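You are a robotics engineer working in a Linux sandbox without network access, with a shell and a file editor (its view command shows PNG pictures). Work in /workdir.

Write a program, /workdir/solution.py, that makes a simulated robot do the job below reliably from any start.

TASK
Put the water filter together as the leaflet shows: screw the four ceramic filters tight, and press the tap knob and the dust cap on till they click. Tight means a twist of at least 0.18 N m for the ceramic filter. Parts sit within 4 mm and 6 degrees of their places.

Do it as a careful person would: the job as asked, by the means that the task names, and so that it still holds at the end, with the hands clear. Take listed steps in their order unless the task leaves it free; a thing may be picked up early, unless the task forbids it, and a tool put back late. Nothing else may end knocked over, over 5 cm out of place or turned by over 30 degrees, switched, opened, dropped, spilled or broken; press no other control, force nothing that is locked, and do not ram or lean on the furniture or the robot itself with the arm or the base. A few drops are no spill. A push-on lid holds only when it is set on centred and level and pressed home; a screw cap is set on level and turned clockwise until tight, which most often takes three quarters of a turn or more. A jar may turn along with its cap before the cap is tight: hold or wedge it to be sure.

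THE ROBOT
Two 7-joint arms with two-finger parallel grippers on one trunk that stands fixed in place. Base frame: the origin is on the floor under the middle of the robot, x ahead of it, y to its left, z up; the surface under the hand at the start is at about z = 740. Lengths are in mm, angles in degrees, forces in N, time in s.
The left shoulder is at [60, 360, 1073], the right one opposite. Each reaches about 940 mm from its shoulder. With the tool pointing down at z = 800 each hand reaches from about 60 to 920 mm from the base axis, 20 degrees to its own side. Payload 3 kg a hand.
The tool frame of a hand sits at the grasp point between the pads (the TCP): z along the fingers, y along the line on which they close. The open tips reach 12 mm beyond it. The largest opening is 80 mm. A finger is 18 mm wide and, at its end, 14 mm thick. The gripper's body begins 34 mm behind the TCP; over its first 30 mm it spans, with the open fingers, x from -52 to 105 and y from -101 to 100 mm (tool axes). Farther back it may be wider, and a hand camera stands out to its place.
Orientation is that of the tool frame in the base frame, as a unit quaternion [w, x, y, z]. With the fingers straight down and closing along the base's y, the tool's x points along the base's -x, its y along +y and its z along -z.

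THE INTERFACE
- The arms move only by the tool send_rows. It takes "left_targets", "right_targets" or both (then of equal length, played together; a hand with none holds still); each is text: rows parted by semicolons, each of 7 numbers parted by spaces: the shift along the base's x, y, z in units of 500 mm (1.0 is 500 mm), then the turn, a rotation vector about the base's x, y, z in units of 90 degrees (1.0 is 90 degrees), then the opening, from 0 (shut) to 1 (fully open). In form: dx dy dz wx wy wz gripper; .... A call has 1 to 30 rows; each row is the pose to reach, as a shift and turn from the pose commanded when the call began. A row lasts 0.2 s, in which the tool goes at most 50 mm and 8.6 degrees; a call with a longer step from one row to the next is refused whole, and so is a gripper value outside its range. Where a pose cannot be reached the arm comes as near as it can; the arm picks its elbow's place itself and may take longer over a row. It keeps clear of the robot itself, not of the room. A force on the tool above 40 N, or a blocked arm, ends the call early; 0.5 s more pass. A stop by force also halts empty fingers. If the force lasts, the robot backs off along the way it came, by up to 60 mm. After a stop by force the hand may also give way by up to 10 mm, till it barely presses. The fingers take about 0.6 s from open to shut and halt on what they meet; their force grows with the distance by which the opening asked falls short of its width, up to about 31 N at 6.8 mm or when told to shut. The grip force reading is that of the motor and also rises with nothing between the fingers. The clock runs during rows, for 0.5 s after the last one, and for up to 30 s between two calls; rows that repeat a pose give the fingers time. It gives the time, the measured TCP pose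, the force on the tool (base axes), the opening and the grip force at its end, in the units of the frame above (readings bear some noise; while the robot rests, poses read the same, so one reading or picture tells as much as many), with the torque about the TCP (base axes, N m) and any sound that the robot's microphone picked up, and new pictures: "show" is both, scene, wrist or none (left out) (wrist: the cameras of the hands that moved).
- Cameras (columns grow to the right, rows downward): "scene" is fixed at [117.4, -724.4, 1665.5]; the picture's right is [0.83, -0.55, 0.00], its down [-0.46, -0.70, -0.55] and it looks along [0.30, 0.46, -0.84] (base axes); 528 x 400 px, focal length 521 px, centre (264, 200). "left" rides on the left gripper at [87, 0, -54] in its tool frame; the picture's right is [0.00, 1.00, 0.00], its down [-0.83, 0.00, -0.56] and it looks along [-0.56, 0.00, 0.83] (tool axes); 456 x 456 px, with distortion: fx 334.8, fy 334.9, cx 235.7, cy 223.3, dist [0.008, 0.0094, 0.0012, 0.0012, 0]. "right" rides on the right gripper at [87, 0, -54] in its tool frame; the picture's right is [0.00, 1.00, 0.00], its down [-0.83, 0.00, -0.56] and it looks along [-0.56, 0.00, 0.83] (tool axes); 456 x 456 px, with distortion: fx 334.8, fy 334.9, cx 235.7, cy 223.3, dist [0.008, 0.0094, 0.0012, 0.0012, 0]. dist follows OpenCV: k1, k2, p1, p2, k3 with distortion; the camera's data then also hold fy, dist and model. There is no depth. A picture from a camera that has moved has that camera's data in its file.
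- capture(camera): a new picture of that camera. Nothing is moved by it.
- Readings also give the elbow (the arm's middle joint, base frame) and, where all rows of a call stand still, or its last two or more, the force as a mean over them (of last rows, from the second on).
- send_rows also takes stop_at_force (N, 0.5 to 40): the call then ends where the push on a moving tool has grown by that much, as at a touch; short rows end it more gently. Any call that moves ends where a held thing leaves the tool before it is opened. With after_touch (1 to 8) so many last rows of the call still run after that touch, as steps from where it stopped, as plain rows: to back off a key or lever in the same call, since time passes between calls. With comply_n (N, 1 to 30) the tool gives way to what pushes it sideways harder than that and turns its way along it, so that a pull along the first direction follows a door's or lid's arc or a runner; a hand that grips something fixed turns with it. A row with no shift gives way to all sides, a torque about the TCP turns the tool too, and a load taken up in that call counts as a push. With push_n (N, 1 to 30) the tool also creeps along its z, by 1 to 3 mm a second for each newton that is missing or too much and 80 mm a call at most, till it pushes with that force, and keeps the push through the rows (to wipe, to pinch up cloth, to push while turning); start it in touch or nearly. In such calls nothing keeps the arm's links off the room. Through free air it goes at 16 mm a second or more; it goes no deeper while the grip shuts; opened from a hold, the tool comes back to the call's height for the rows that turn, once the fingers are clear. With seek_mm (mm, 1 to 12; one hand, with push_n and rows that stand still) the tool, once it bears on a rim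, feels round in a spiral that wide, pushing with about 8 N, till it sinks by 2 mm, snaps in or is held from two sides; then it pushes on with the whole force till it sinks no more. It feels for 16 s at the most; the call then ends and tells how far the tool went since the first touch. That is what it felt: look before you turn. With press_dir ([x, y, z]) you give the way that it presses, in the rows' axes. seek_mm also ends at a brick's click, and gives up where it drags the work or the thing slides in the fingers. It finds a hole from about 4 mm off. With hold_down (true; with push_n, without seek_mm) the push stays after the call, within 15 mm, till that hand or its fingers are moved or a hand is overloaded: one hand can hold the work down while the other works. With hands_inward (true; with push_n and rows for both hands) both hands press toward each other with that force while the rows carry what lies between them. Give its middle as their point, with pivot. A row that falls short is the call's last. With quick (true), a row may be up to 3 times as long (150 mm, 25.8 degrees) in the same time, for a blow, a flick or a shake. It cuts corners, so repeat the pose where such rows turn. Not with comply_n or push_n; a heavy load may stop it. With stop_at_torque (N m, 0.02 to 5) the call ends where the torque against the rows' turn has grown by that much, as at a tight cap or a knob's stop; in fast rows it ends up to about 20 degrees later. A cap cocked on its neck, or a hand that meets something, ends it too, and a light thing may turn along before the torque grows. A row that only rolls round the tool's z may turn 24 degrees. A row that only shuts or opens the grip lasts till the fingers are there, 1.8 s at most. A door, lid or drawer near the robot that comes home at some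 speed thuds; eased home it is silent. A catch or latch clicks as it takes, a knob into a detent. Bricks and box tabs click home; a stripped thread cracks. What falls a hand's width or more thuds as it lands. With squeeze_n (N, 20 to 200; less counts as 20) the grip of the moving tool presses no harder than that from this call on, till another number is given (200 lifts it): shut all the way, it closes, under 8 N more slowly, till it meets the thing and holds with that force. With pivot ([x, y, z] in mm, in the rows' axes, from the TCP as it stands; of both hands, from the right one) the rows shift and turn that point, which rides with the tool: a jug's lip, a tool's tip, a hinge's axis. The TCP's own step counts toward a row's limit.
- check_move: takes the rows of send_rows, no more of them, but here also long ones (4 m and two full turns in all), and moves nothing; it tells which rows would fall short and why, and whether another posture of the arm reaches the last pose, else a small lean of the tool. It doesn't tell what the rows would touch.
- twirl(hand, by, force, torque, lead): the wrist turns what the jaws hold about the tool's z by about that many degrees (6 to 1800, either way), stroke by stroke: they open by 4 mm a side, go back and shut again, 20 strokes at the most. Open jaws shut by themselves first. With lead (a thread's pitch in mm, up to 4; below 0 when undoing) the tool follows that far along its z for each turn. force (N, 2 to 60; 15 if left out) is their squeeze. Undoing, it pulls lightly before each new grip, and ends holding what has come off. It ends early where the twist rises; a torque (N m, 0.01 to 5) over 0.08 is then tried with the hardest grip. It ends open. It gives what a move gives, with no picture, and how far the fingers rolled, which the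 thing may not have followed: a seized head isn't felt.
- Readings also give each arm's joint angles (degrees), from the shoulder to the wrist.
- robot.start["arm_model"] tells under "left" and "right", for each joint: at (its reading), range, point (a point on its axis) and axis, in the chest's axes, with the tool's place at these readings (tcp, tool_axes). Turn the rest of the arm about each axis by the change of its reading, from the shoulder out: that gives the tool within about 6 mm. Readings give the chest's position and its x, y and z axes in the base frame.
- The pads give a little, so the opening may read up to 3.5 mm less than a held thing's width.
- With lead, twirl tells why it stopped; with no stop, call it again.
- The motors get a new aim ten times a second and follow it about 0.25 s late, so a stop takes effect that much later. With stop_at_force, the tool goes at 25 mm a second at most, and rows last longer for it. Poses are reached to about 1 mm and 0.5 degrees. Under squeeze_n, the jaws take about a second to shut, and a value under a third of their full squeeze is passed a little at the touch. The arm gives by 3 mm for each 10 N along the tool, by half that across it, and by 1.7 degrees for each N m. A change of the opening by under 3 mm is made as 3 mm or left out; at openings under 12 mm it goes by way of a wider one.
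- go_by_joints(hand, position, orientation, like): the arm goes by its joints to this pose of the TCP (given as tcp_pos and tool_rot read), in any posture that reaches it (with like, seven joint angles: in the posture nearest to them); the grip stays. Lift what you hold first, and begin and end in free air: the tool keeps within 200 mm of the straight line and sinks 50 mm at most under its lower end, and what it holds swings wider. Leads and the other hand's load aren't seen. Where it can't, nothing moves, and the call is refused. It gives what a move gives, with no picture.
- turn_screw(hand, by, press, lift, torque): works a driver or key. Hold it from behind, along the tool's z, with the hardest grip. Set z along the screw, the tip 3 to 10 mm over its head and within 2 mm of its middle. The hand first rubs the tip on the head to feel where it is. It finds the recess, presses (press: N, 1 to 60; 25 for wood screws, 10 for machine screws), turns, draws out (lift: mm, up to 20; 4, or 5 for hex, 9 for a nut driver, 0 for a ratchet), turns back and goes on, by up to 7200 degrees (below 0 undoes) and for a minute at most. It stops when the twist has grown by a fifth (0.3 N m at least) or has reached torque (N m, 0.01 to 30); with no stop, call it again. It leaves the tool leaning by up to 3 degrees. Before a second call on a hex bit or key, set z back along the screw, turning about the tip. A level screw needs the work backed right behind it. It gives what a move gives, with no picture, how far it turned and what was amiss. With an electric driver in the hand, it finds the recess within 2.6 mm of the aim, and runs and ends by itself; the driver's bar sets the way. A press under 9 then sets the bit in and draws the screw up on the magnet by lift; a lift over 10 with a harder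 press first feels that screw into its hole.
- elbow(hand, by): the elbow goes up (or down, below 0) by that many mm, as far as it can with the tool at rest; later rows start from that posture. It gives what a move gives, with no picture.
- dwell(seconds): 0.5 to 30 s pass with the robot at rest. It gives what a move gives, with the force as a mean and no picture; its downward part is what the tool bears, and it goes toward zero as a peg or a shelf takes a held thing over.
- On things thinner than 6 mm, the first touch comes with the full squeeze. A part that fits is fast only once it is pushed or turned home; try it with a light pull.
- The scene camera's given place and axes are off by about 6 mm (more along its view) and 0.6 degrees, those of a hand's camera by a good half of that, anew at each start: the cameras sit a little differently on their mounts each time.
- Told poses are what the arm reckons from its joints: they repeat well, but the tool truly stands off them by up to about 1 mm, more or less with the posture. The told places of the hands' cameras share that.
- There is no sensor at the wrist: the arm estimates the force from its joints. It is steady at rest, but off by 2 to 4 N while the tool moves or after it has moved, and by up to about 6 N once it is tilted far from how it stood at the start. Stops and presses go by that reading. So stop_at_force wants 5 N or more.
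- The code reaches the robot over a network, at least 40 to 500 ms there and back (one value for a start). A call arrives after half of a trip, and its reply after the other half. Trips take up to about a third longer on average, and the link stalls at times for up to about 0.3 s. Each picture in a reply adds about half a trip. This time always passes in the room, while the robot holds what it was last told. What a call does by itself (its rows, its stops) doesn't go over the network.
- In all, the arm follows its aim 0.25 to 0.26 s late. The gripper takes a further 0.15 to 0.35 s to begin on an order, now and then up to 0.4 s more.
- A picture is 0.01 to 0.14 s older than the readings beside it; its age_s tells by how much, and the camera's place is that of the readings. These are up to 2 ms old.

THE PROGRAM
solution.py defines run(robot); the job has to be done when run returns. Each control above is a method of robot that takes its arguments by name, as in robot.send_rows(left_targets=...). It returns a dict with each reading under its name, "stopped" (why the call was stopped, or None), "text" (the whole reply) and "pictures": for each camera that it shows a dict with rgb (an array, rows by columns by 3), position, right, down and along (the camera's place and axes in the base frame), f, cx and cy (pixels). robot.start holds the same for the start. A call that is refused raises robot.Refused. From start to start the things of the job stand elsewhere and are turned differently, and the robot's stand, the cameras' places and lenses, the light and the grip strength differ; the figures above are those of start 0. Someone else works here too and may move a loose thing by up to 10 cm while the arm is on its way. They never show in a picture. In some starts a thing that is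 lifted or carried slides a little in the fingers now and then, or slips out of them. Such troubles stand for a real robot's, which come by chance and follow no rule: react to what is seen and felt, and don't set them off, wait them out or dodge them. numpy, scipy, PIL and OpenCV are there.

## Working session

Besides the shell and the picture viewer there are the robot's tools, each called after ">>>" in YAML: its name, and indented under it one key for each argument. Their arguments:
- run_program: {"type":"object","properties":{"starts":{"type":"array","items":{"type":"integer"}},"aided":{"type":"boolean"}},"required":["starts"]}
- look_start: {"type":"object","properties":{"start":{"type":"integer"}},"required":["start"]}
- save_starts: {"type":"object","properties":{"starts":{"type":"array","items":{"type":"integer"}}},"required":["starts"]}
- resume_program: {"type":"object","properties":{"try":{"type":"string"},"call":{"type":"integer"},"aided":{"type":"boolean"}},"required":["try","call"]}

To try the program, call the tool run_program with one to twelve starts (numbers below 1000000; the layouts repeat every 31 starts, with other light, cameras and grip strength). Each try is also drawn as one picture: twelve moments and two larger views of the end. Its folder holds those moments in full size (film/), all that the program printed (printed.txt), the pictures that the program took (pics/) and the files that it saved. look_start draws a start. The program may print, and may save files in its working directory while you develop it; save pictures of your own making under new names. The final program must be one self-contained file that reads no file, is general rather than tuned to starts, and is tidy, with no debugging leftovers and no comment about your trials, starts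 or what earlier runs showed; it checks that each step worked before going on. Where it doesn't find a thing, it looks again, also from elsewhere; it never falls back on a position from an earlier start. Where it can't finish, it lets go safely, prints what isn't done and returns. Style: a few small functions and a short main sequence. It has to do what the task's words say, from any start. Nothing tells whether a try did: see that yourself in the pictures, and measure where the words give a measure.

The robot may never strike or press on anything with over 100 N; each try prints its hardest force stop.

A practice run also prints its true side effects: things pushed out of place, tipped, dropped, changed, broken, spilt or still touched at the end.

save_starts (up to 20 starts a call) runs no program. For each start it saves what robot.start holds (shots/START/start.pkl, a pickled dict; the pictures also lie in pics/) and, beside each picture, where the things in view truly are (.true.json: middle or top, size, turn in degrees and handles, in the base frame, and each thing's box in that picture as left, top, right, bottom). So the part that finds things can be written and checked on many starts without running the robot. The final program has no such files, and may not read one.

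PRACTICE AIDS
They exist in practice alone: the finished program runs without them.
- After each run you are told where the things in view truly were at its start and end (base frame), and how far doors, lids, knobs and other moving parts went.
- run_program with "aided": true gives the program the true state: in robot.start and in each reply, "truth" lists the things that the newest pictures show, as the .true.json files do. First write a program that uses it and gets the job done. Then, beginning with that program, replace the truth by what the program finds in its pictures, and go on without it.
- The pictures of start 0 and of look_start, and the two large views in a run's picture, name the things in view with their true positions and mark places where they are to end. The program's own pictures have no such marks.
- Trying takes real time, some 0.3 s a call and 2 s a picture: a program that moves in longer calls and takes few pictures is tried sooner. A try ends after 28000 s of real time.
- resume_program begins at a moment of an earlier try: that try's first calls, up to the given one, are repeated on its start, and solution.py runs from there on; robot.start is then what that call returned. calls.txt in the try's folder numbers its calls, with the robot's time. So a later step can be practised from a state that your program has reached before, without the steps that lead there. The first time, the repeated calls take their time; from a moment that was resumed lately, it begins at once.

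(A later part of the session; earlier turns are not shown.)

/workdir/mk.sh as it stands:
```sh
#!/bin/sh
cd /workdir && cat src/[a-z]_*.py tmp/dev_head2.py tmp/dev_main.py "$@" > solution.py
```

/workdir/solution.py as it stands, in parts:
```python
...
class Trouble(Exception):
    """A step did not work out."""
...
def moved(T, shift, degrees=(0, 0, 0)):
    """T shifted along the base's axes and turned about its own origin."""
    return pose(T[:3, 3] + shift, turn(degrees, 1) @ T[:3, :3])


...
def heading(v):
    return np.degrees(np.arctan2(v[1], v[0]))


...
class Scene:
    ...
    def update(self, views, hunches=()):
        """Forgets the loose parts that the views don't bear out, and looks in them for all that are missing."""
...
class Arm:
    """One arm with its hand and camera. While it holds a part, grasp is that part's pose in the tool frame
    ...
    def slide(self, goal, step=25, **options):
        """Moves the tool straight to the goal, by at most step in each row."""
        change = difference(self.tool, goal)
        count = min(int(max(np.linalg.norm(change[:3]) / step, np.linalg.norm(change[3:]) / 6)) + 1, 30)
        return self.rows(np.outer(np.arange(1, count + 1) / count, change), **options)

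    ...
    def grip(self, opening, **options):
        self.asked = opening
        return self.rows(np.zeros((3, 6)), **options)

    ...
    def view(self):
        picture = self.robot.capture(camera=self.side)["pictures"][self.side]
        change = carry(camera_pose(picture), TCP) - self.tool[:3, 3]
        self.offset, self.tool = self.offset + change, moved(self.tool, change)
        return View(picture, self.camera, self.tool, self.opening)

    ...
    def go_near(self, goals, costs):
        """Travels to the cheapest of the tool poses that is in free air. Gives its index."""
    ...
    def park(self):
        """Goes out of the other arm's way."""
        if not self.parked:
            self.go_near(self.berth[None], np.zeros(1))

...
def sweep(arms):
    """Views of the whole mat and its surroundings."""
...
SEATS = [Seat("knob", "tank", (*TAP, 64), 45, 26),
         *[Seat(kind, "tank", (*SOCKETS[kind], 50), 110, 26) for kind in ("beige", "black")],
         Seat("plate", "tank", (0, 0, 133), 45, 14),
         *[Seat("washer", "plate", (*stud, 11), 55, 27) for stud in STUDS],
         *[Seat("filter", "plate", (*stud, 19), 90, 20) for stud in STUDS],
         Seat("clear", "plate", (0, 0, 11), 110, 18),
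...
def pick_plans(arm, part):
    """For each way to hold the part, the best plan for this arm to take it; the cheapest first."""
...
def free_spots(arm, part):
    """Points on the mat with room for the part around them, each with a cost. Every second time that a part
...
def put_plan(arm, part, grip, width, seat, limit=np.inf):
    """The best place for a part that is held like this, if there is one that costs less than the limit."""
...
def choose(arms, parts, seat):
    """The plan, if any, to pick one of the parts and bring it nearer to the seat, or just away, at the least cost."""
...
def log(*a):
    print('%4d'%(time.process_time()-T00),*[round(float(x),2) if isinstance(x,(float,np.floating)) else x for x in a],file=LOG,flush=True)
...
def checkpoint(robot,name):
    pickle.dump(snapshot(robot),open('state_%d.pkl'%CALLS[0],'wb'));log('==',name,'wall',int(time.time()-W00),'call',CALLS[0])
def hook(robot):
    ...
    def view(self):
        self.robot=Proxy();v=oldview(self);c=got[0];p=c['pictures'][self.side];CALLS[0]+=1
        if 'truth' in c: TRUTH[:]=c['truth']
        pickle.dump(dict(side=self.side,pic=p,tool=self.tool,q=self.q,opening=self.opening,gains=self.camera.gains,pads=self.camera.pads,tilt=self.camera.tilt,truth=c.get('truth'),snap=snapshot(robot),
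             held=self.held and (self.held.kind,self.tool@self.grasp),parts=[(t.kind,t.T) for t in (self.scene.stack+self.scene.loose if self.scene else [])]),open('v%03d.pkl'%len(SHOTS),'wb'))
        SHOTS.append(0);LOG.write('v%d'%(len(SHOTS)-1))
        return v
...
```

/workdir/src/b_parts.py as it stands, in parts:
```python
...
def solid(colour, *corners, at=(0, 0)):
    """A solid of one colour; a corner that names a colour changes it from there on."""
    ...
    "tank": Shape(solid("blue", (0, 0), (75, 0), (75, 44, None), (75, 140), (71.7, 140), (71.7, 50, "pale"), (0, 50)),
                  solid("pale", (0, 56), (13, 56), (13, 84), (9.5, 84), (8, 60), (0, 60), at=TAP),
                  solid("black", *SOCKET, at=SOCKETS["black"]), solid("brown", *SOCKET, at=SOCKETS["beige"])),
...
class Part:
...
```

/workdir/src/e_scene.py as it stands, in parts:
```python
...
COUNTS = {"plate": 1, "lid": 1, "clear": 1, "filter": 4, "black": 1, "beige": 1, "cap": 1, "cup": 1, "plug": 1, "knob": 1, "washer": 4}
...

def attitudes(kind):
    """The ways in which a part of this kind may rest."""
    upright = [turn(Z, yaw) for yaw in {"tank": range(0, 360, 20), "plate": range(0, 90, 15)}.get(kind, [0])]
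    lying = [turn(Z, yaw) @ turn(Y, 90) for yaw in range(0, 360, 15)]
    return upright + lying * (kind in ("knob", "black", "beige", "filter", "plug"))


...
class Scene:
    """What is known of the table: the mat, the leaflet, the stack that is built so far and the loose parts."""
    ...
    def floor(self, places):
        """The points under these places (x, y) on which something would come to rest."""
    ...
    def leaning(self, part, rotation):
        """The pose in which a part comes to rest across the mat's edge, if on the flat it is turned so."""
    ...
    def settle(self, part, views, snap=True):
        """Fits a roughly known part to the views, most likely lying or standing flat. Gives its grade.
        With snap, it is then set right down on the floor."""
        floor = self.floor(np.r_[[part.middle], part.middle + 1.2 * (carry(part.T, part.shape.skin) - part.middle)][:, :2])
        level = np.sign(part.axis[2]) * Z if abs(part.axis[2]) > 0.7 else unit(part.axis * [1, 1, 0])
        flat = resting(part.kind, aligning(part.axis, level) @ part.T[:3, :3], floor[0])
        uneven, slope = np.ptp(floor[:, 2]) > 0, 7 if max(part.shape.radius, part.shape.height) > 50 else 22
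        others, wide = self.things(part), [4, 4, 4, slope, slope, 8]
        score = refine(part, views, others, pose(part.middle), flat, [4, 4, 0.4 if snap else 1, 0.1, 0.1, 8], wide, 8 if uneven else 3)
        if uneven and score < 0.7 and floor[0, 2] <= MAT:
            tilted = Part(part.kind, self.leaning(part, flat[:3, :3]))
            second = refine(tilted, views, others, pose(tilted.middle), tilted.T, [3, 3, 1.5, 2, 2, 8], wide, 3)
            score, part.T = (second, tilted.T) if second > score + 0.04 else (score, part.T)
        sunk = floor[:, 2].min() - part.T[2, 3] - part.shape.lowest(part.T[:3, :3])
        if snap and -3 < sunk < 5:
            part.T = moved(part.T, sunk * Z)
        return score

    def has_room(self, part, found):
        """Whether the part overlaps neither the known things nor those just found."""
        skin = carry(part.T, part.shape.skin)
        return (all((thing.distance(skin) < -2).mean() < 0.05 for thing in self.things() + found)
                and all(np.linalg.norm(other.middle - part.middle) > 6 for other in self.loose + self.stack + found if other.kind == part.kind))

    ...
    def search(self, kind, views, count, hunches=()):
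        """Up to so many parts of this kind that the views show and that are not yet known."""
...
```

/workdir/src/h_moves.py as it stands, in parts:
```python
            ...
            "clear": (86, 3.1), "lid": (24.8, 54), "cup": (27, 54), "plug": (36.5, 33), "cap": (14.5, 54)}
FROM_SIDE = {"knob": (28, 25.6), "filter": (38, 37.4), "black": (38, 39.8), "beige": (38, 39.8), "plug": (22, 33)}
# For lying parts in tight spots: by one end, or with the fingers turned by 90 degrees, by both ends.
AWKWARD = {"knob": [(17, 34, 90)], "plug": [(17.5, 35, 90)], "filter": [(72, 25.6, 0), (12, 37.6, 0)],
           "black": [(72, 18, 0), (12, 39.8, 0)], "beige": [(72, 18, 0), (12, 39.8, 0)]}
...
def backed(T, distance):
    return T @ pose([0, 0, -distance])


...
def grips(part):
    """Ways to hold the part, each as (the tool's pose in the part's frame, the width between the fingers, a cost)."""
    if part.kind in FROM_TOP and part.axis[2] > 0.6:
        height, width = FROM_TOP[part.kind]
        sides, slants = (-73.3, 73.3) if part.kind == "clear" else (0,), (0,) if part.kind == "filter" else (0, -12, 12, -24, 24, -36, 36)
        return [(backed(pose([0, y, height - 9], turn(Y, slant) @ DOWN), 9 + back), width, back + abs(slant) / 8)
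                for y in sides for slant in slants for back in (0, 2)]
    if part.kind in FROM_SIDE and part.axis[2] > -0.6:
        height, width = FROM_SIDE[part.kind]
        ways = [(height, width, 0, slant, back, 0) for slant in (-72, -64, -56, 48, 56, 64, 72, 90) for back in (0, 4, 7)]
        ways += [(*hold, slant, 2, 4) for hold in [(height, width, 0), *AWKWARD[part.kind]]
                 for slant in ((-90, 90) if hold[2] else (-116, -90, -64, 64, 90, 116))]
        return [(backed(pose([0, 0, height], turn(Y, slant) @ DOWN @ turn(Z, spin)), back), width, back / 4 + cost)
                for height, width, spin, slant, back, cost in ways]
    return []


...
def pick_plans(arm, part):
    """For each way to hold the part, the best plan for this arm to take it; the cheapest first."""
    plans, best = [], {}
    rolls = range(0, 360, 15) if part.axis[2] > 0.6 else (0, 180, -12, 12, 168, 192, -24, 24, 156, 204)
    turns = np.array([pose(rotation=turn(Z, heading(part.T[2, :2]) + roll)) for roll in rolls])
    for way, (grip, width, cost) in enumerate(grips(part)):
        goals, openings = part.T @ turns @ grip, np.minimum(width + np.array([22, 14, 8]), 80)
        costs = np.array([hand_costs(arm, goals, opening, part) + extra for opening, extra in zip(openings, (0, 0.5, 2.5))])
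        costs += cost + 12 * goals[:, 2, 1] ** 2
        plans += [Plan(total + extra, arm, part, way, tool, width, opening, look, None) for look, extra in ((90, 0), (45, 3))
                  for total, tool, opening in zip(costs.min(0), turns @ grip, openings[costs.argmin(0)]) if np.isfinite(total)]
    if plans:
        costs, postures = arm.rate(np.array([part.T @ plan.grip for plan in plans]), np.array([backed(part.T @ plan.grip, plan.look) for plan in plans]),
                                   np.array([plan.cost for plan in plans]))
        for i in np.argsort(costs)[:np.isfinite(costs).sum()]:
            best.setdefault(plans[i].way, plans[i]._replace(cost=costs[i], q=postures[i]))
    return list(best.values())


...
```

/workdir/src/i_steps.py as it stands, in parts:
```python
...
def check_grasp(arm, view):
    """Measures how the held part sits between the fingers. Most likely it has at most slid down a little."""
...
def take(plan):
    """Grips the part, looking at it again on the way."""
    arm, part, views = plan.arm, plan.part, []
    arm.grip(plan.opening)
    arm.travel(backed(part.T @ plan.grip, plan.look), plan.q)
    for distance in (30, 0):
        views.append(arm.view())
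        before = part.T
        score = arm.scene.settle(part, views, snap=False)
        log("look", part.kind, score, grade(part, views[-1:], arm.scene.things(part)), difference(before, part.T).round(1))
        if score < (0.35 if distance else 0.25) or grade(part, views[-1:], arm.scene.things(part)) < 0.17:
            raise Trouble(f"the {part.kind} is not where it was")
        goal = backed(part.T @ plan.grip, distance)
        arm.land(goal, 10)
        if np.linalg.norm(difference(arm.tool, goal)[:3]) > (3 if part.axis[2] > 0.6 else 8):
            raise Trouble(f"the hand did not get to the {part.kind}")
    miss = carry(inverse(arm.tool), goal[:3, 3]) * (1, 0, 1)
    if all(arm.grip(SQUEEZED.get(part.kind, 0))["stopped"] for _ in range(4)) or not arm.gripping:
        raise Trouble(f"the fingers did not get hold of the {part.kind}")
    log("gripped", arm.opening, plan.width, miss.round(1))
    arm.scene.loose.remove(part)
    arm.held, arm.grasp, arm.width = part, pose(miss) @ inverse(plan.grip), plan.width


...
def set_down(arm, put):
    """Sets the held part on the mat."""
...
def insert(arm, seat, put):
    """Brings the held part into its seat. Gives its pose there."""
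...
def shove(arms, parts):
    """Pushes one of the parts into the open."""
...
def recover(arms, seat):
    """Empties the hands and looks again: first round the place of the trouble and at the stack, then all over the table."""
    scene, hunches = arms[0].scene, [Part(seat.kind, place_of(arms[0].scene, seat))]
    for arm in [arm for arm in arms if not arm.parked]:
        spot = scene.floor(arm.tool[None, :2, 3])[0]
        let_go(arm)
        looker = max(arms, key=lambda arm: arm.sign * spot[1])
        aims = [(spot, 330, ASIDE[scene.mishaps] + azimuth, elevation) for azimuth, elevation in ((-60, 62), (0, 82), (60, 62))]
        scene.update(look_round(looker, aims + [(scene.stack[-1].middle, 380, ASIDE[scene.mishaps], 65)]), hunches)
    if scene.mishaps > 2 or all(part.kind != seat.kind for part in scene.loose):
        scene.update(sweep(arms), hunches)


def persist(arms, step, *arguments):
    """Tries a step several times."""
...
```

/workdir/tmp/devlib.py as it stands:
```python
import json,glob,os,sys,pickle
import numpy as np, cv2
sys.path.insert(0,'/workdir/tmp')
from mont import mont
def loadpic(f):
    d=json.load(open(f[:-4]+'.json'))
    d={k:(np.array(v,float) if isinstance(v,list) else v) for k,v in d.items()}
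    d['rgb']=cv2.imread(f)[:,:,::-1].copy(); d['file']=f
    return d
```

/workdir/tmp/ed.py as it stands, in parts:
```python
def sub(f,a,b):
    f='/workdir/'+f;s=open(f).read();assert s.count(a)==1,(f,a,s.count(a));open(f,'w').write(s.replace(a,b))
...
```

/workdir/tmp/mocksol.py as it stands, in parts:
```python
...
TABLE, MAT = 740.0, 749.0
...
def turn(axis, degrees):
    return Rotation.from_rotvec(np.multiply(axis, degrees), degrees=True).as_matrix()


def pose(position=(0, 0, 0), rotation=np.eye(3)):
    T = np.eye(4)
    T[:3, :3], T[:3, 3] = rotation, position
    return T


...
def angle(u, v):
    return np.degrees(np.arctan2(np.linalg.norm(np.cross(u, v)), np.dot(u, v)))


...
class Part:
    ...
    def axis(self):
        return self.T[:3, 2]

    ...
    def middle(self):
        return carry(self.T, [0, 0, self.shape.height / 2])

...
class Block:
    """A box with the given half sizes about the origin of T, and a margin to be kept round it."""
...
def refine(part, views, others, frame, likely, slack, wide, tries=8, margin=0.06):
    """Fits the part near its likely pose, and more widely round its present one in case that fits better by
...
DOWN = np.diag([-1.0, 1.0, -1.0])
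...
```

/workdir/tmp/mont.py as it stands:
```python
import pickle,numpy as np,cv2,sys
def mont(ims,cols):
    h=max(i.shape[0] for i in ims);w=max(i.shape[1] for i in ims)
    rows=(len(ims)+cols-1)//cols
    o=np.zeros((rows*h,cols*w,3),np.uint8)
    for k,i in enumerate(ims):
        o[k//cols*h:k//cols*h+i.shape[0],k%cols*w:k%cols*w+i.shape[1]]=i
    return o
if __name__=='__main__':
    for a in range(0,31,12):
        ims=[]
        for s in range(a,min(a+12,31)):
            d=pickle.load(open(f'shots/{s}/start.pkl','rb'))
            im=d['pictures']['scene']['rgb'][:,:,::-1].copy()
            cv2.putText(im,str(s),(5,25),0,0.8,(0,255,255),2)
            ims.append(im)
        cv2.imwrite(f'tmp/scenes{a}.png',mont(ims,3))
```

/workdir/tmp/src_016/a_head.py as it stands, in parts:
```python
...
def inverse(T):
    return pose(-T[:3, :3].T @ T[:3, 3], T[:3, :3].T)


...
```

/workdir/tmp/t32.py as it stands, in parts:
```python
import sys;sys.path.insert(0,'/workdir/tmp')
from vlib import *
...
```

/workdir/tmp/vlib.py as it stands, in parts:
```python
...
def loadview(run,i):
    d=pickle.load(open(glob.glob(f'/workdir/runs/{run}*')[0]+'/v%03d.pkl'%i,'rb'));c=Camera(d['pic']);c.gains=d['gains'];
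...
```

```bash
cd /workdir; export OMP_NUM_THREADS=1 OPENBLAS_NUM_THREADS=1; mkdir -p tmp/bak_031 && cp src/*.py tmp/bak_031/; cat tmp/ed.py; cat > tmp/e1.py <<'E'
import sys;sys.path.insert(0,'/workdir/tmp')
from ed import *
sub('b_parts.py','''solid("pale", (0, 56), (13, 56), (13, 84),''','''solid("pale", (0, 33), (4.5, 33), (4.5, 54), (13, 54), (13, 84),''')
sub('e_scene.py','''def attitudes(kind):
    """The ways in which a part of this kind may rest."""
    upright = [turn(Z, yaw) for yaw in {"tank": range(0, 360, 20), "plate": range(0, 90, 15)}.get(kind, [0])]
    lying = [turn(Z, yaw) @ turn(Y, 90) for yaw in range(0, 360, 15)]
    return upright + lying * (kind in ("knob", "black", "beige", "filter", "plug"))
''','''def attitudes(kind, fallen):
    """The ways in which a part of this kind may rest; more of them if it may have fallen."""
    upright = [turn(Z, yaw) for yaw in {"tank": range(0, 360, 20), "plate": range(0, 90, 15)}.get(kind, [0])]
    lying = [turn(Z, yaw) @ turn(Y, 90) for yaw in range(0, 360, 15)]
    if fallen and kind in ("knob", "cup", "cap"):
        return upright + lying + [turn(Y, 180)]
    return upright + lying * (kind in ("knob", "black", "beige", "filter", "plug"))
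''')
sub('e_scene.py','attitudes(kind):','attitudes(kind, self.mishaps):')
sub('e_scene.py','''        if uneven and score < 0.7 and floor[0, 2] <= MAT:
            tilted = Part(part.kind, self.leaning(part, flat[:3, :3]))
            second = refine(tilted, views, others, pose(tilted.middle), tilted.T, [3, 3, 1.5, 2, 2, 8], wide, 3)
            score, part.T = (second, tilted.T) if second > score + 0.04 else (score, part.T)
''','''        if uneven and score < 0.7 and floor[0, 2] <= MAT:
            tilted = Part(part.kind, self.leaning(part, flat[:3, :3]))
            second = refine(tilted, views, others, pose(tilted.middle), tilted.T, [3, 3, 1.5, 2, 2, 8], wide, 3)
            score, part.T = (second, tilted.T) if second > score + 0.04 else (score, part.T)
        for _ in range(3 * (self.mishaps > 0 and part.kind != "tank" and 0.1 < score < 0.5)):
            askew = Part(part.kind, part.T)
            second = refine(askew, views, others, pose(part.middle), part.T, wide, [10, 10, 12, 20, 20, 20])
            score, part.T = (second, askew.T) if second > score + 0.04 else (score, part.T)
''')
E
python tmp/e1.py; cat tmp/t29.py | head -30; grep -n 'DROP' runs/032_start140/log.txt | grep -E 'beige|knob' | cut -c1-60;  grep -B1 'DROP' runs/032_start140/log.txt | grep -B1 -E 'beige|knob' | cut -c1-90; grep -B1 'DROP cup 2' runs/032_start1{39,41,38}/log.txt | cut -c1-150
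```

```text
def sub(f,a,b):
    f='/workdir/'+f;s=open(f).read();assert s.count(a)==1,(f,a,s.count(a));open(f,'w').write(s.replace(a,b))
def between(f,a,b,new):
    f='/workdir/'+f;s=open(f).read();i=s.index(a);j=s.index(b,i) if b else len(s);open(f,'w').write(s[:i]+new+s[j:])
from t25 import *
import vlib
for run in sys.argv[1:]:
    V,s=surveyviews(run);s.fixtures=find_leaflet(V,s.mat);s.loose=[];t0=time.time()
    T=truthparts([t for v in V for t in v.d['truth'] or []]);out=[];lo=[]
    for kind,count in COUNTS.items():
        F=s.search(kind,V,count);s.loose+=F
        errs=[min([np.linalg.norm(t.middle-p.middle) for t in T if t.kind==kind]+[999]) for p in F]
        sc=[round(float(grade(p,s.showing(p,V),s.things(p))),2) for p in F];lo.append(min(sc+[1]))
        if len(F)<count or max(errs)>4: out.append('%s %d/%d(true %d) %s'%(kind,len(F),count,sum(t.kind==kind for t in T),[(p.middle.round().tolist(),round(e)) for p,e in zip(F,errs) if e>4]))
    print(run[-2:],lo,' | '.join(out),'%.0fs'%(time.time()-t0),flush=True)
14:  97 DROP knob 1 [354.0, -476.0, 897.0] 90 truth [([368, 
115: 289 DROP beige 2 [540.0, -12.0, 975.0] 0 truth [([539, 
v22v23v24v25  89 base tank 0.66 [-0.5  0.2 -0.3 -0.  -0.  -0.2]
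  97 DROP knob 1 [354.0, -476.0, 897.0] 90 truth [([368, -516, 757], 180)] est [([525, -15
--
v100v101v102v103 283 base tank 0.65 [ 0.  0.  0. -0.  0. -0.]
 289 DROP beige 2 [540.0, -12.0, 975.0] 0 truth [([539, -26, 843], 29)] est [([533, -19, 8
runs/032_start139/log.txt-v28v29v30v31 103 base tank 0.7 [-0.5 -0.4  1.  -0.  -0.  -0. ]
runs/032_start139/log.txt: 112 DROP cup 2 [483.0, -63.0, 927.0] 1 truth [([679, -201, 766], 90)] est [([538, 37, 815], 10)]
--
runs/032_start141/log.txt-v28v29v30v31 105 base tank 0.69 [-0.5  0.  -0.1 -0.  -0.  -0. ]
runs/032_start141/log.txt: 115 DROP cup 2 [480.0, 210.0, 922.0] 0 truth [([492, 208, 762], 0)] est [([491, 209, 763], 0)]
--
runs/032_start141/log.txt-v112v113v114v115 305 base tank 0.77 [ 0.  -1.1 -1.1  0.  -0.   0.1]
runs/032_start141/log.txt: 313 DROP cup 2 [555.0, 17.0, 979.0] 1 truth [([559, 8, 822], 59)] est [([593, -14, 811], 0)]
--
runs/032_start138/log.txt-v94v95v96v97 300 base tank 0.64 [ 0.2 -0.1 -0.  -0.  -0.   0. ]
runs/032_start138/log.txt: 311 DROP cup 2 [556.0, -82.0, 1079.0] 39 truth [([575, -105, 769], 26)] est [([579, -106, 768], 6)]Traceback (most recent call last):
  File "/workdir/tmp/e1.py", line 3, in <module>
    sub('b_parts.py','''solid("pale", (0, 56), (13, 56), (13, 84),''','''solid("pale", (0, 33), (4.5, 33), (4.5, 54), (13, 54), (13, 84),''')
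    ~~~^^^^^^^^^^^^^^^^^^^^^^^^^^^^^^^^^^^^^^^^^^^^^^^^^^^^^^^^^^^^^^^^^^^^^^^^^^^^^^^^^^^^^^^^^^^^^^^^^^^^^^^^^^^^^^^^^^^^^^^^^^^^^^^^^^^^^^
  File "/workdir/tmp/ed.py", line 2, in sub
    f='/workdir/'+f;s=open(f).read();assert s.count(a)==1,(f,a,s.count(a));open(f,'w').write(s.replace(a,b))
                      ~~~~^^^
FileNotFoundError: [Errno 2] No such file or directory: '/workdir/b_parts.py'
```

```bash
cd /workdir; export OMP_NUM_THREADS=1 OPENBLAS_NUM_THREADS=1; sed -i "s#sub('\([a-z]_\)#sub('src/\1#" tmp/e1.py; python tmp/e1.py; cat > tmp/t33.py <<'E'
import sys;sys.path.insert(0,'/workdir/tmp')
from vlib import *
def sceneof(v):
    d=v.d['snap'];s=Scene();s.mat=Block(*d['mat']);s.fixtures=[Block(*b) for b in d['leaf']];s.stack=[Part(*p) for p in d['stack']];s.loose=[Part(*p) for p in d['loose']];return s
def case(run,idx,kind,truth=''):
    V=[loadview(run,i) for i in idx];s=sceneof(V[-1]);s.mishaps=1
    if COUNTS[kind]==1: s.loose=[p for p in s.loose if p.kind!=kind]
    G=[];old=s.sift
    def sift(g,l): G[:]=g;return old(g,l)
    s.sift=sift;t0=time.time();F=s.search(kind,V,1)
    print(run,kind,truth,'->',[(round(float(sc),2),p.middle.round().astype(int).tolist(),round(angle(p.axis,Z))) for sc,p in sorted(G,key=lambda e:-e[0])[:4]],'%.0fs'%(time.time()-t0),flush=True)
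    return V,s,F
if __name__=='__main__':
  for c in [('031_start128',range(36,40),'beige','184,-305,742 72'),('031_start128',range(36,50),'beige','184,-305,742 72'),('032_start140',range(22,26),'knob','368,-516,757 180'),('032_start140',range(100,104),'beige','539,-26,843 29'),
          ('032_start139',range(28,32),'cup','679,-201,766 90'),('032_start141',range(112,116),'cup','559,8,822 59'),('032_start138',range(94,98),'cup','575,-105,769 26')]: case(*c)
E
python tmp/t33.py
```

```text
Traceback (most recent call last):
  File "/workdir/tmp/t33.py", line 15, in <module>
    ('032_start139',range(28,32),'cup','679,-201,766 90'),('032_start141',range(112,116),'cup','559,8,822 59'),('032_start138',range(94,98),'cup','575,-105,769 26')]: case(*c)
                                                                                                                                                                       ~~~~^^^^
  File "/workdir/tmp/t33.py", line 10, in case
    s.sift=sift;t0=time.time();F=s.search(kind,V,1)
                   ^^^^
NameError: name 'time' is not defined. Did you forget to import 'time'?
```

```bash
cd /workdir; export OMP_NUM_THREADS=1 OPENBLAS_NUM_THREADS=1; sed -i '1s/import sys;/import sys,time;/' tmp/t33.py; python tmp/t33.py 2>&1 | grep -v '^tank'
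```

```text
031_start128 beige 184,-305,742 72 -> [(0.44, [188, -306, 752], 85), (0.27, [204, -307, 758], 81), (0.19, [211, -290, 760], 90), (0.18, [181, -322, 780], 0)] 17s
031_start128 beige 184,-305,742 72 -> [(0.64, [183, -306, 740], 74), (0.25, [204, -298, 760], 90), (0.24, [179, -307, 760], 90), (0.18, [196, -321, 780], 0)] 19s
032_start140 knob 368,-516,757 180 -> [(0.73, [367, -516, 757], 180), (0.63, [425, -173, 767], 25), (0.53, [525, -154, 766], 0), (0.28, [312, -371, 766], 0)] 7s
032_start140 beige 539,-26,843 29 -> [(0.4, [529, -14, 838], 0), (0.39, [544, -13, 818], 90), (0.32, [547, -26, 818], 90), (0.27, [527, -30, 818], 90)] 20s
032_start139 cup 679,-201,766 90 -> [(0.64, [680, -201, 767], 86), (0.54, [539, 38, 810], 169), (0.52, [538, 37, 814], 9), (0.43, [683, -203, 766], 75)] 7s
032_start141 cup 559,8,822 59 -> [(0.71, [592, 49, 788], 169), (0.56, [598, -14, 812], 180), (0.38, [593, -14, 812], 0), (0.25, [627, 16, 812], 0)] 16s
032_start138 cup 575,-105,769 26 -> [(0.61, [484, 36, 802], 176), (0.51, [579, -106, 768], 9), (0.31, [584, -108, 763], 180), (0.27, [622, -73, 768], 95)] 19s
```

```bash
cd /workdir; export OMP_NUM_THREADS=1 OPENBLAS_NUM_THREADS=1; cat > tmp/e1.py <<'E'
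import sys;sys.path.insert(0,'/workdir/tmp')
from ed import *
sub('src/e_scene.py','''part.T, wide, [10, 10, 12, 20, 20, 20])
            score, part.T = (second, askew.T) if second > score + 0.04 else (score, part.T)''','''part.T, wide, [10, 10, 12, 20, 20, 20]) - 0.06
            if second <= score:
                break
            score, part.T = second, askew.T''')
sub('src/e_scene.py','''                and all(np.linalg.norm(other.middle - part.middle) > 6 for other in self.loose + self.stack + found if other.kind == part.kind))''',
'''                and all(np.linalg.norm(other.middle - part.middle) > (6 if other.kind == part.kind or other in self.stack else 18)
                        for other in self.loose + self.stack + found))''')
sub('src/h_moves.py','''"beige": (38, 39.8), "plug": (22, 33)}
''','''"beige": (38, 39.8), "plug": (22, 33),
             "cup": (23, 54), "cap": (13, 54)}
FROM_BELOW = {"knob": (5, 14.4), "cup": (6, 41), "cap": (7, 54)}
''')
sub('src/h_moves.py','''    if part.kind in FROM_SIDE and part.axis[2] > -0.6:
''','''    if part.kind in FROM_BELOW and part.axis[2] < -0.6:
        height, width = FROM_BELOW[part.kind]
        return [(backed(pose([0, 0, height], turn(Y, slant) @ DOWN), back), width, back / 4 + abs(slant) / 50)
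                for slant in (-145, -135, -125, 125, 135, 145) for back in (0, 4)]
    if part.kind in FROM_SIDE:
''')
sub('src/h_moves.py','*AWKWARD[part.kind]]','*AWKWARD.get(part.kind, [])]')
sub('src/h_moves.py','rolls = range(0, 360, 15) if part.axis[2] > 0.6 else','rolls = range(0, 360, 15) if abs(part.axis[2]) > 0.6 else')
sub('src/i_steps.py','(3 if part.axis[2] > 0.6 else 8)','(3 if abs(part.axis[2]) > 0.6 else 8)')
E
python tmp/e1.py; sed -i 's/for sc,p in sorted(G,key=lambda e:-e\[0\])\[:4\]\]/for sc,p in sorted(G,key=lambda e:-e[0]) if s.has_room(p,[])][:4]/' tmp/t33.py; python tmp/t33.py 2>&1 | grep -v '^tank'; cat tmp/mocktest.py
```

```text
031_start128 beige 184,-305,742 72 -> [(0.45, [184, -306, 741], 78), (0.22, [204, -307, 758], 81), (0.19, [211, -290, 760], 90), (0.18, [181, -322, 780], 0)] 12s
031_start128 beige 184,-305,742 72 -> [(0.58, [183, -306, 740], 74), (0.25, [204, -298, 760], 90), (0.24, [179, -307, 760], 90), (0.18, [196, -321, 780], 0)] 12s
032_start140 knob 368,-516,757 180 -> [(0.73, [367, -516, 757], 180)] 5s
032_start140 beige 539,-26,843 29 -> [(0.4, [529, -14, 838], 0), (0.39, [544, -13, 818], 90), (0.32, [547, -26, 818], 90), (0.27, [527, -30, 818], 90)] 10s
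032_start139 cup 679,-201,766 90 -> [(0.64, [680, -201, 767], 86), (0.54, [539, 38, 810], 169), (0.52, [538, 37, 814], 9), (0.43, [683, -203, 766], 75)] 6s
032_start141 cup 559,8,822 59 -> [(0.56, [598, -14, 812], 180), (0.38, [593, -14, 812], 0), (0.25, [627, 16, 812], 0), (0.25, [590, 47, 812], 0)] 10s
032_start138 cup 575,-105,769 26 -> [(0.47, [623, 90, 768], 94), (0.45, [579, -106, 768], 9), (0.37, [488, 101, 819], 170), (0.31, [584, -108, 763], 180)] 21s
import runpy,sys,os,glob,json,pickle,time,traceback
sys.path.insert(0,'/workdir/tmp')
from mock import *
import vlib,t4
def one(L):
    os.makedirs(f'/tmp/mk/{L}',exist_ok=True);os.chdir(f'/tmp/mk/{L}')
    G={};exec(compile(open('/workdir/tmp/mocksol.py').read(),'solution.py','exec'),G)
    def survey(arms):
        sc=arms[0].scene;G['ARMS'][:]=arms;s=t4.layout(L)[0]
        sc.mat=G['Block'](s.mat.T,s.mat.half);sc.fixtures=[G['Block'](b.T,b.half) for b in s.fixtures];sc.stack=[G['Part'](p.kind,p.T) for p in s.stack];sc.loose=[G['Part'](p.kind,p.T) for p in s.loose]
        if os.environ.get('SNAP'): G['restore'](pickle.load(open(os.environ['SNAP'],'rb')),arms)
        n=lambda k,P:sum(p.kind==k for p in P)
        G['SEATS'][:]=[seat for i,seat in enumerate(G['SEATS']) if n(seat.kind,G['SEATS'][:i+1])<=n(seat.kind,sc.loose) and (seat.base=='tank' or n(seat.base,sc.loose))]
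        G['SEATS'][:]=[seat for seat in G['SEATS'] if seat.base=='tank' or n(seat.base,G['SEATS'])]
        G['SEATS'][:]=[seat for seat in G['SEATS'] if seat.base=='tank' or n(seat.base,G['SEATS'])]
        if len(G['SEATS'])<17: print('only',len(G['SEATS']))
    G['survey']=survey;G['Arm'].view=lambda s:None;G['refine']=lambda *a,**k:.8;G['grade']=lambda *a,**k:.8;G['hook']=lambda r:None
    G['screw']=G['press']=G['square']=G['centre']=G['inspect']=lambda *a:True;G['Scene'].locate=lambda *a:True;G['Scene'].settle=lambda *a,**k:.8;G['Scene'].update=lambda *a:None;G['checkpoint']=lambda *a:None
    m=Mock(G,L);oldpick=G['take'];oldrel=G['release']
    def pick(plan): m.width[plan.arm.side]=plan.width-.2;oldpick(plan)
    def rel(arm): m.width[arm.side]=0;return oldrel(arm)
    old=G['Arm'].travel
    def travel(a,goal,q):
        try: old(a,goal,q)
        except G['Trouble']:
            print('  noway',a.side,a.q.round(),a.tool[:3,3].round(),q.round(),goal[:3,3].round());pickle.dump((G['snapshot'](m),a.side,[(b.q,b.tool,b.opening) for b in G['ARMS']],goal,q),open('/tmp/mk/noway.pkl','wb'));raise
    G['Arm'].travel=travel
    G['take']=pick;G['release']=rel;t0=time.process_time()
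    G['run'](m);print('layout',L,m.n,'calls','%.0f s'%(time.process_time()-t0),flush=True)
for L in sys.argv[1:]: one(int(L))
```

```bash
cd /workdir; export OMP_NUM_THREADS=1 OPENBLAS_NUM_THREADS=1; cat > tmp/e1.py <<'E'
import sys;sys.path.insert(0,'/workdir/tmp')
from ed import *
sub('src/i_steps.py','''    if scene.mishaps > 2 or all(part.kind != seat.kind for part in scene.loose):
        scene.update(sweep(arms), hunches)
''','''    doubtful = [part for part in scene.loose if part.kind == seat.kind]
    if scene.mishaps > 2 or not doubtful:
        views, scene.loose = sweep(arms), [part for part in scene.loose if part not in doubtful]
        scene.update(views, hunches + doubtful)
''')
E
python tmp/e1.py; cat > tmp/fliptest.py <<'E'

NAMES=dict(knob='tap knob',cup='filler cup',cap='dust cap')
def fliptest(robot):
    scene = Scene()
    arms = Arm(robot, "right", scene), Arm(robot, "left", scene)
    arms[0].other, arms[1].other = arms[1], arms[0]
    persist(arms,survey)
    def state(kind,tag):
        log('FLIP',kind,tag,'truth',[(np.round(t['centre']).astype(int).tolist(),t['tilt']) for t in TRUTH if NAMES[kind] in t['name']],'est',[(p.middle.round().astype(int).tolist(),round(angle(p.axis,Z))) for p in scene.loose if p.kind==kind])
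    def upright(arms,seat):
        for _ in range(5):
            parts=[p for p in scene.loose if p.kind==seat.kind]
            if not parts: raise Trouble('not found')
            if parts[0].axis[2]>.9: return
            plan=choose(arms,parts,None)
            if not plan: shove(arms,parts);raise Trouble('no plan')
            arm=plan.arm;arm.other.park();take(plan);arm.slide(moved(arm.tool,45*Z),10);check_grasp(arm,arm.view())
            put=put_plan(arm,arm.held,inverse(arm.grasp),arm.width,None)
            if not put: raise Trouble('no put')
            log('put',put.cost,put.target[:3,3].round(),angle(put.target[:3,2],Z));set_down(arm,put);arm.view();state(seat.kind,'set')
    for kind,A in (('cup',140),('cap',140),('knob',165),('cup',95),('cap',92),('cap',140)):
        scene.mishaps=0
        parts=[p for p in scene.loose if p.kind==kind]
        seat=next(s for s in SEATS if s.kind==kind)._replace(base='tank')
        checkpoint(robot,(kind,0))
        try:
            plans=[pl for arm in arms for p in parts for pl in pick_plans(arm,p) if angle(pl.grip[:3,2],-Z)>(30 if kind!='knob' else 80)]
            if not plans: log('FLIP',kind,'no plan');continue
            plan=min(plans,key=lambda p:p.cost);arm=plan.arm;arm.other.park();take(plan);part=arm.held
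            arm.slide(moved(arm.tool,45*Z),10);grip=inverse(arm.grasp)
            G=[(pose(spot+h*Z,turn(Z,yaw)@turn(Y,A)@turn(Z,-heading(grip[:3,2])))@grip,c+h/10) for spot,c in free_spots(arm,part) for yaw in range(0,360,30) for h in (45,60,80,100,130)]
            arm.go_near(np.array([g for g,_ in G]),np.array([c for _,c in G]));log('FLIP drop',kind,A,part.middle.round())
            arm.held=None;arm.grip(80);scene.mishaps=1;recover(arms,seat);state(kind,'found')
            persist(arms,mount if kind=='knob' else upright,seat);log('FLIP done',kind)
        except Trouble as e:
            log('FLIP',kind,'TROUBLE',e);scene.mishaps=1
            try: recover(arms,seat)
            except Trouble as e: log('FLIP abort',e);return
def run(robot):
    hook(robot);fliptest(robot)
E
./mk.sh tmp/fliptest.py; python -m py_compile solution.py
```

```text
(no output)
```

>>> run_program:
  starts: [139,140,141,144]
  aided: true

```text
start 139: the program ran to its end; ended at 179 s after 91 calls; force stops 0; side effects: none; picture: runs/033_start139/film.png
truly, at the start (base frame, mm): steel filter tank middle [522.0, 70.0, 819.0], turned -90.0 degrees; black cartridge middle [500.0, -112.0, 789.0], turned 57.0 degrees; beige cartridge middle [537.0, -450.0, 780.0], turned 176.0 degrees; blue filter plate middle [568.0, 260.0, 769.0], turned -90.0 degrees; red rubber washer middle [296.0, 88.0, 751.0], turned 123.0 degrees; red rubber washer middle [646.0, -253.0, 753.0], turned 8.0 degrees; red rubber washer middle [430.0, -457.0, 744.0], turned 172.0 degrees; red rubber washer middle [354.0, -159.0, 753.0], turned 148.0 degrees; clear upper tank middle [621.0, 458.0, 798.0], turned -134.0 degrees; blue filter lid middle [392.0, 360.0, 762.0],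 turned -90.0 degrees; white filler cup middle [333.0, -25.0, 762.0], turned -108.0 degrees; red tap knob middle [578.0, -282.0, 762.0], turned 69.0 degrees; ceramic filter middle [423.0, -44.0, 768.0], turned -108.0 degrees; ceramic filter middle [530.0, -411.0, 759.0], turned 89.0 degrees; ceramic filter middle [589.0, -343.0, 768.0], turned -17.0 degrees; ceramic filter middle [332.0, -340.0, 768.0], turned 80.0 degrees
truly, at the end (base frame, mm): steel filter tank middle [523.0, 70.0, 819.0], turned -90.0 degrees; beige cartridge middle [537.0, -450.0, 780.0], turned 176.0 degrees; blue filter plate middle [568.0, 260.0, 769.0], turned -90.0 degrees; red rubber washer middle [646.0, -253.0, 753.0], turned 8.0 degrees; red rubber washer middle [430.0, -457.0, 744.0], turned 172.0 degrees; clear upper tank middle [621.0, 458.0, 798.0], turned -134.0 degrees; blue filter lid middle [392.0, 360.0, 762.0], turned -90.0 degrees; yellow felt plug middle [400.0, 526.0, 766.0], turned 58.0 degrees; red tap knob middle [443.0, 70.0, 831.0], turned 130.0 degrees; ceramic filter middle [423.0, -44.0, 768.0], turned -108.0 degrees; ceramic filter middle [530.0, -411.0, 759.0], turned 89.0 degrees; ceramic filter middle [590.0, -344.0, 768.0], turned -17.0 degrees; ceramic filter middle [332.0, -340.0, 768.0], turned 80.0 degrees; black dust cap middle [515.0, -269.0, 759.0], turned -108.0 degrees; green painted board middle [480.0, 70.0, 744.0], turned -90.0 degrees

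start 140: the program ran to its end; ended at 40 s after 21 calls; force stops 0; side effects: none; picture: runs/033_start140/film.png
truly, at the start (base frame, mm): steel filter tank middle [522.0, 20.0, 819.0], turned -90.0 degrees; black cartridge middle [317.0, 42.0, 789.0], turned -55.0 degrees; beige cartridge middle [305.0, -195.0, 789.0], turned 161.0 degrees; blue filter plate middle [583.0, 192.0, 769.0], turned 2.0 degrees; red rubber washer middle [532.0, -161.0, 753.0], turned 86.0 degrees; red rubber washer middle [315.0, -365.0, 753.0], turned 162.0 degrees; red rubber washer middle [325.0, -65.0, 753.0], turned -16.0 degrees; red rubber washer middle [423.0, -178.0, 753.0], turned 123.0 degrees; clear upper tank middle [505.0, 492.0, 797.0], turned -177.0 degrees; blue filter lid middle [392.0, 310.0, 762.0], turned -90.0 degrees; white filler cup middle [411.0, 184.0, 762.0], turned -157.0 degrees; red tap knob middle [355.0, -476.0, 753.0], turned 109.0 degrees; ceramic filter middle [388.0, -298.0, 768.0], turned -5.0 degrees; ceramic filter middle [538.0, -250.0, 768.0], turned -13.0 degrees; ceramic filter middle [489.0, -493.0, 759.0], turned -146.0 degrees; ceramic filter middle [469.0, -255.0, 768.0], turned 116.0 degrees
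truly, at the end (base frame, mm): steel filter tank middle [522.0, 20.0, 819.0], turned -90.0 degrees; black cartridge middle [317.0, 42.0, 789.0], turned -55.0 degrees; beige cartridge middle [305.0, -195.0, 789.0], turned 161.0 degrees; blue filter plate middle [583.0, 192.0, 769.0], turned 2.0 degrees; red rubber washer middle [532.0, -161.0, 753.0], turned 86.0 degrees; red rubber washer middle [315.0, -365.0, 753.0], turned 162.0 degrees; red rubber washer middle [325.0, -65.0, 753.0], turned -16.0 degrees; red rubber washer middle [423.0, -178.0, 753.0], turned 123.0 degrees; clear upper tank middle [505.0, 493.0, 797.0], turned -177.0 degrees; blue filter lid middle [392.0, 310.0, 762.0], turned -90.0 degrees; white filler cup middle [411.0, 184.0, 762.0], turned -157.0 degrees; red tap knob middle [355.0, -476.0, 753.0], turned 109.0 degrees; ceramic filter middle [388.0, -298.0, 768.0], turned -5.0 degrees; ceramic filter middle [538.0, -250.0, 768.0], turned -13.0 degrees; ceramic filter middle [489.0, -493.0, 759.0], turned -146.0 degrees; ceramic filter middle [469.0, -255.0, 768.0], turned 116.0 degrees

start 141: the program ran to its end; ended at 226 s after 115 calls; force stops 0; side effects: none; picture: runs/033_start141/film.png
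truly, at the start (base frame, mm): steel filter tank middle [572.0, 20.0, 819.0], turned -90.0 degrees; black cartridge middle [389.0, -154.0, 789.0], turned -165.0 degrees; beige cartridge middle [483.0, -239.0, 789.0], turned 99.0 degrees; blue filter plate middle [661.0, 210.0, 769.0], turned 9.0 degrees; red rubber washer middle [523.0, -100.0, 753.0], turned -66.0 degrees; red rubber washer middle [343.0, -252.0, 750.0], turned -32.0 degrees; red rubber washer middle [593.0, -162.0, 753.0], turned 129.0 degrees; red rubber washer middle [451.0, -506.0, 744.0], turned 77.0 degrees; clear upper tank middle [618.0, 504.0, 796.0], turned 172.0 degrees; blue filter lid middle [419.0, 389.0, 762.0], turned -11.0 degrees; white filler cup middle [411.0, 90.0, 762.0], turned 146.0 degrees; yellow felt plug middle [364.0, 167.0, 766.0], turned -93.0 degrees; red tap knob middle [557.0, -468.0, 753.0], turned 126.0 degrees; ceramic filter middle [369.0, -58.0, 767.0], turned -145.0 degrees; ceramic filter middle [653.0, -91.0, 767.0], turned -85.0 degrees; ceramic filter middle [387.0, -315.0, 767.0], turned 72.0 degrees
truly, at the end (base frame, mm): steel filter tank middle [573.0, 20.0, 819.0], turned -90.0 degrees; black cartridge middle [389.0, -154.0, 789.0], turned -165.0 degrees; beige cartridge middle [483.0, -239.0, 789.0], turned 99.0 degrees; blue filter plate middle [661.0, 210.0, 769.0], turned 9.0 degrees; red rubber washer middle [523.0, -100.0, 753.0], turned -66.0 degrees; red rubber washer middle [343.0, -253.0, 750.0], turned -32.0 degrees; red rubber washer middle [593.0, -162.0, 753.0], turned 129.0 degrees; red rubber washer middle [451.0, -506.0, 744.0], turned 77.0 degrees; clear upper tank middle [618.0, 504.0, 796.0], turned 172.0 degrees; blue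 filter lid middle [419.0, 389.0, 762.0], turned -11.0 degrees; white filler cup middle [411.0, 90.0, 762.0], turned 146.0 degrees; red tap knob middle [492.0, 20.0, 831.0], turned -149.0 degrees; ceramic filter middle [370.0, -57.0, 767.0], turned -145.0 degrees; ceramic filter middle [653.0, -89.0, 768.0], turned -85.0 degrees; ceramic filter middle [388.0, -313.0, 768.0], turned 72.0 degrees; ceramic filter middle [609.0, -238.0, 768.0], turned -159.0 degrees
Trouble: the knob is not where it was

start 144: the program ran to its end; ended at 194 s after 92 calls; force stops 0; side effects: none; picture: runs/033_start144/film.png
truly, at the start (base frame, mm): steel filter tank middle [523.0, -30.0, 819.0], turned -90.0 degrees; black cartridge middle [341.0, -193.0, 789.0], turned -23.0 degrees; beige cartridge middle [366.0, -36.0, 789.0], turned 149.0 degrees; blue filter plate middle [636.0, 146.0, 769.0], turned -179.0 degrees; red rubber washer middle [370.0, -126.0, 753.0], turned -54.0 degrees; red rubber washer middle [508.0, -351.0, 753.0], turned -22.0 degrees; red rubber washer middle [326.0, -486.0, 753.0], turned -46.0 degrees; red rubber washer middle [302.0, -379.0, 753.0], turned 90.0 degrees; clear upper tank middle [617.0, 409.0, 796.0], turned -51.0 degrees; blue filter lid middle [370.0, 204.0, 762.0], turned -89.0 degrees; white filler cup middle [355.0, 44.0, 762.0], turned -56.0 degrees; yellow felt plug middle [425.0, 379.0, 766.0], turned -52.0 degrees; red tap knob middle [454.0, -245.0, 762.0], turned 11.0 degrees; ceramic filter middle [593.0, -175.0, 767.0], turned 98.0 degrees; ceramic filter middle [459.0, -437.0, 767.0], turned -156.0 degrees; ceramic filter middle [388.0, -303.0, 767.0], turned -74.0 degrees
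truly, at the end (base frame, mm): steel filter tank middle [523.0, -30.0, 819.0], turned -90.0 degrees; black cartridge middle [341.0, -193.0, 789.0], turned -23.0 degrees; beige cartridge middle [366.0, -36.0, 789.0], turned 149.0 degrees; blue filter plate middle [636.0, 146.0, 769.0], turned -179.0 degrees; red rubber washer middle [370.0, -126.0, 753.0], turned -54.0 degrees; red rubber washer middle [508.0, -351.0, 753.0], turned -22.0 degrees; red rubber washer middle [326.0, -486.0, 753.0], turned -46.0 degrees; red rubber washer middle [302.0, -379.0, 753.0], turned 90.0 degrees; clear upper tank middle [617.0, 409.0, 796.0], turned -51.0 degrees; blue filter lid middle [370.0, 204.0, 762.0], turned -89.0 degrees; white filler cup middle [447.0, 66.0, 762.0], turned -110.0 degrees; yellow felt plug middle [425.0, 379.0, 766.0], turned -52.0 degrees; red tap knob middle [520.0, 271.0, 762.0], turned 90.0 degrees; ceramic filter middle [592.0, -174.0, 768.0], turned 98.0 degrees; ceramic filter middle [461.0, -437.0, 768.0], turned -156.0 degrees; ceramic filter middle [388.0, -301.0, 768.0], turned -74.0 degrees
```

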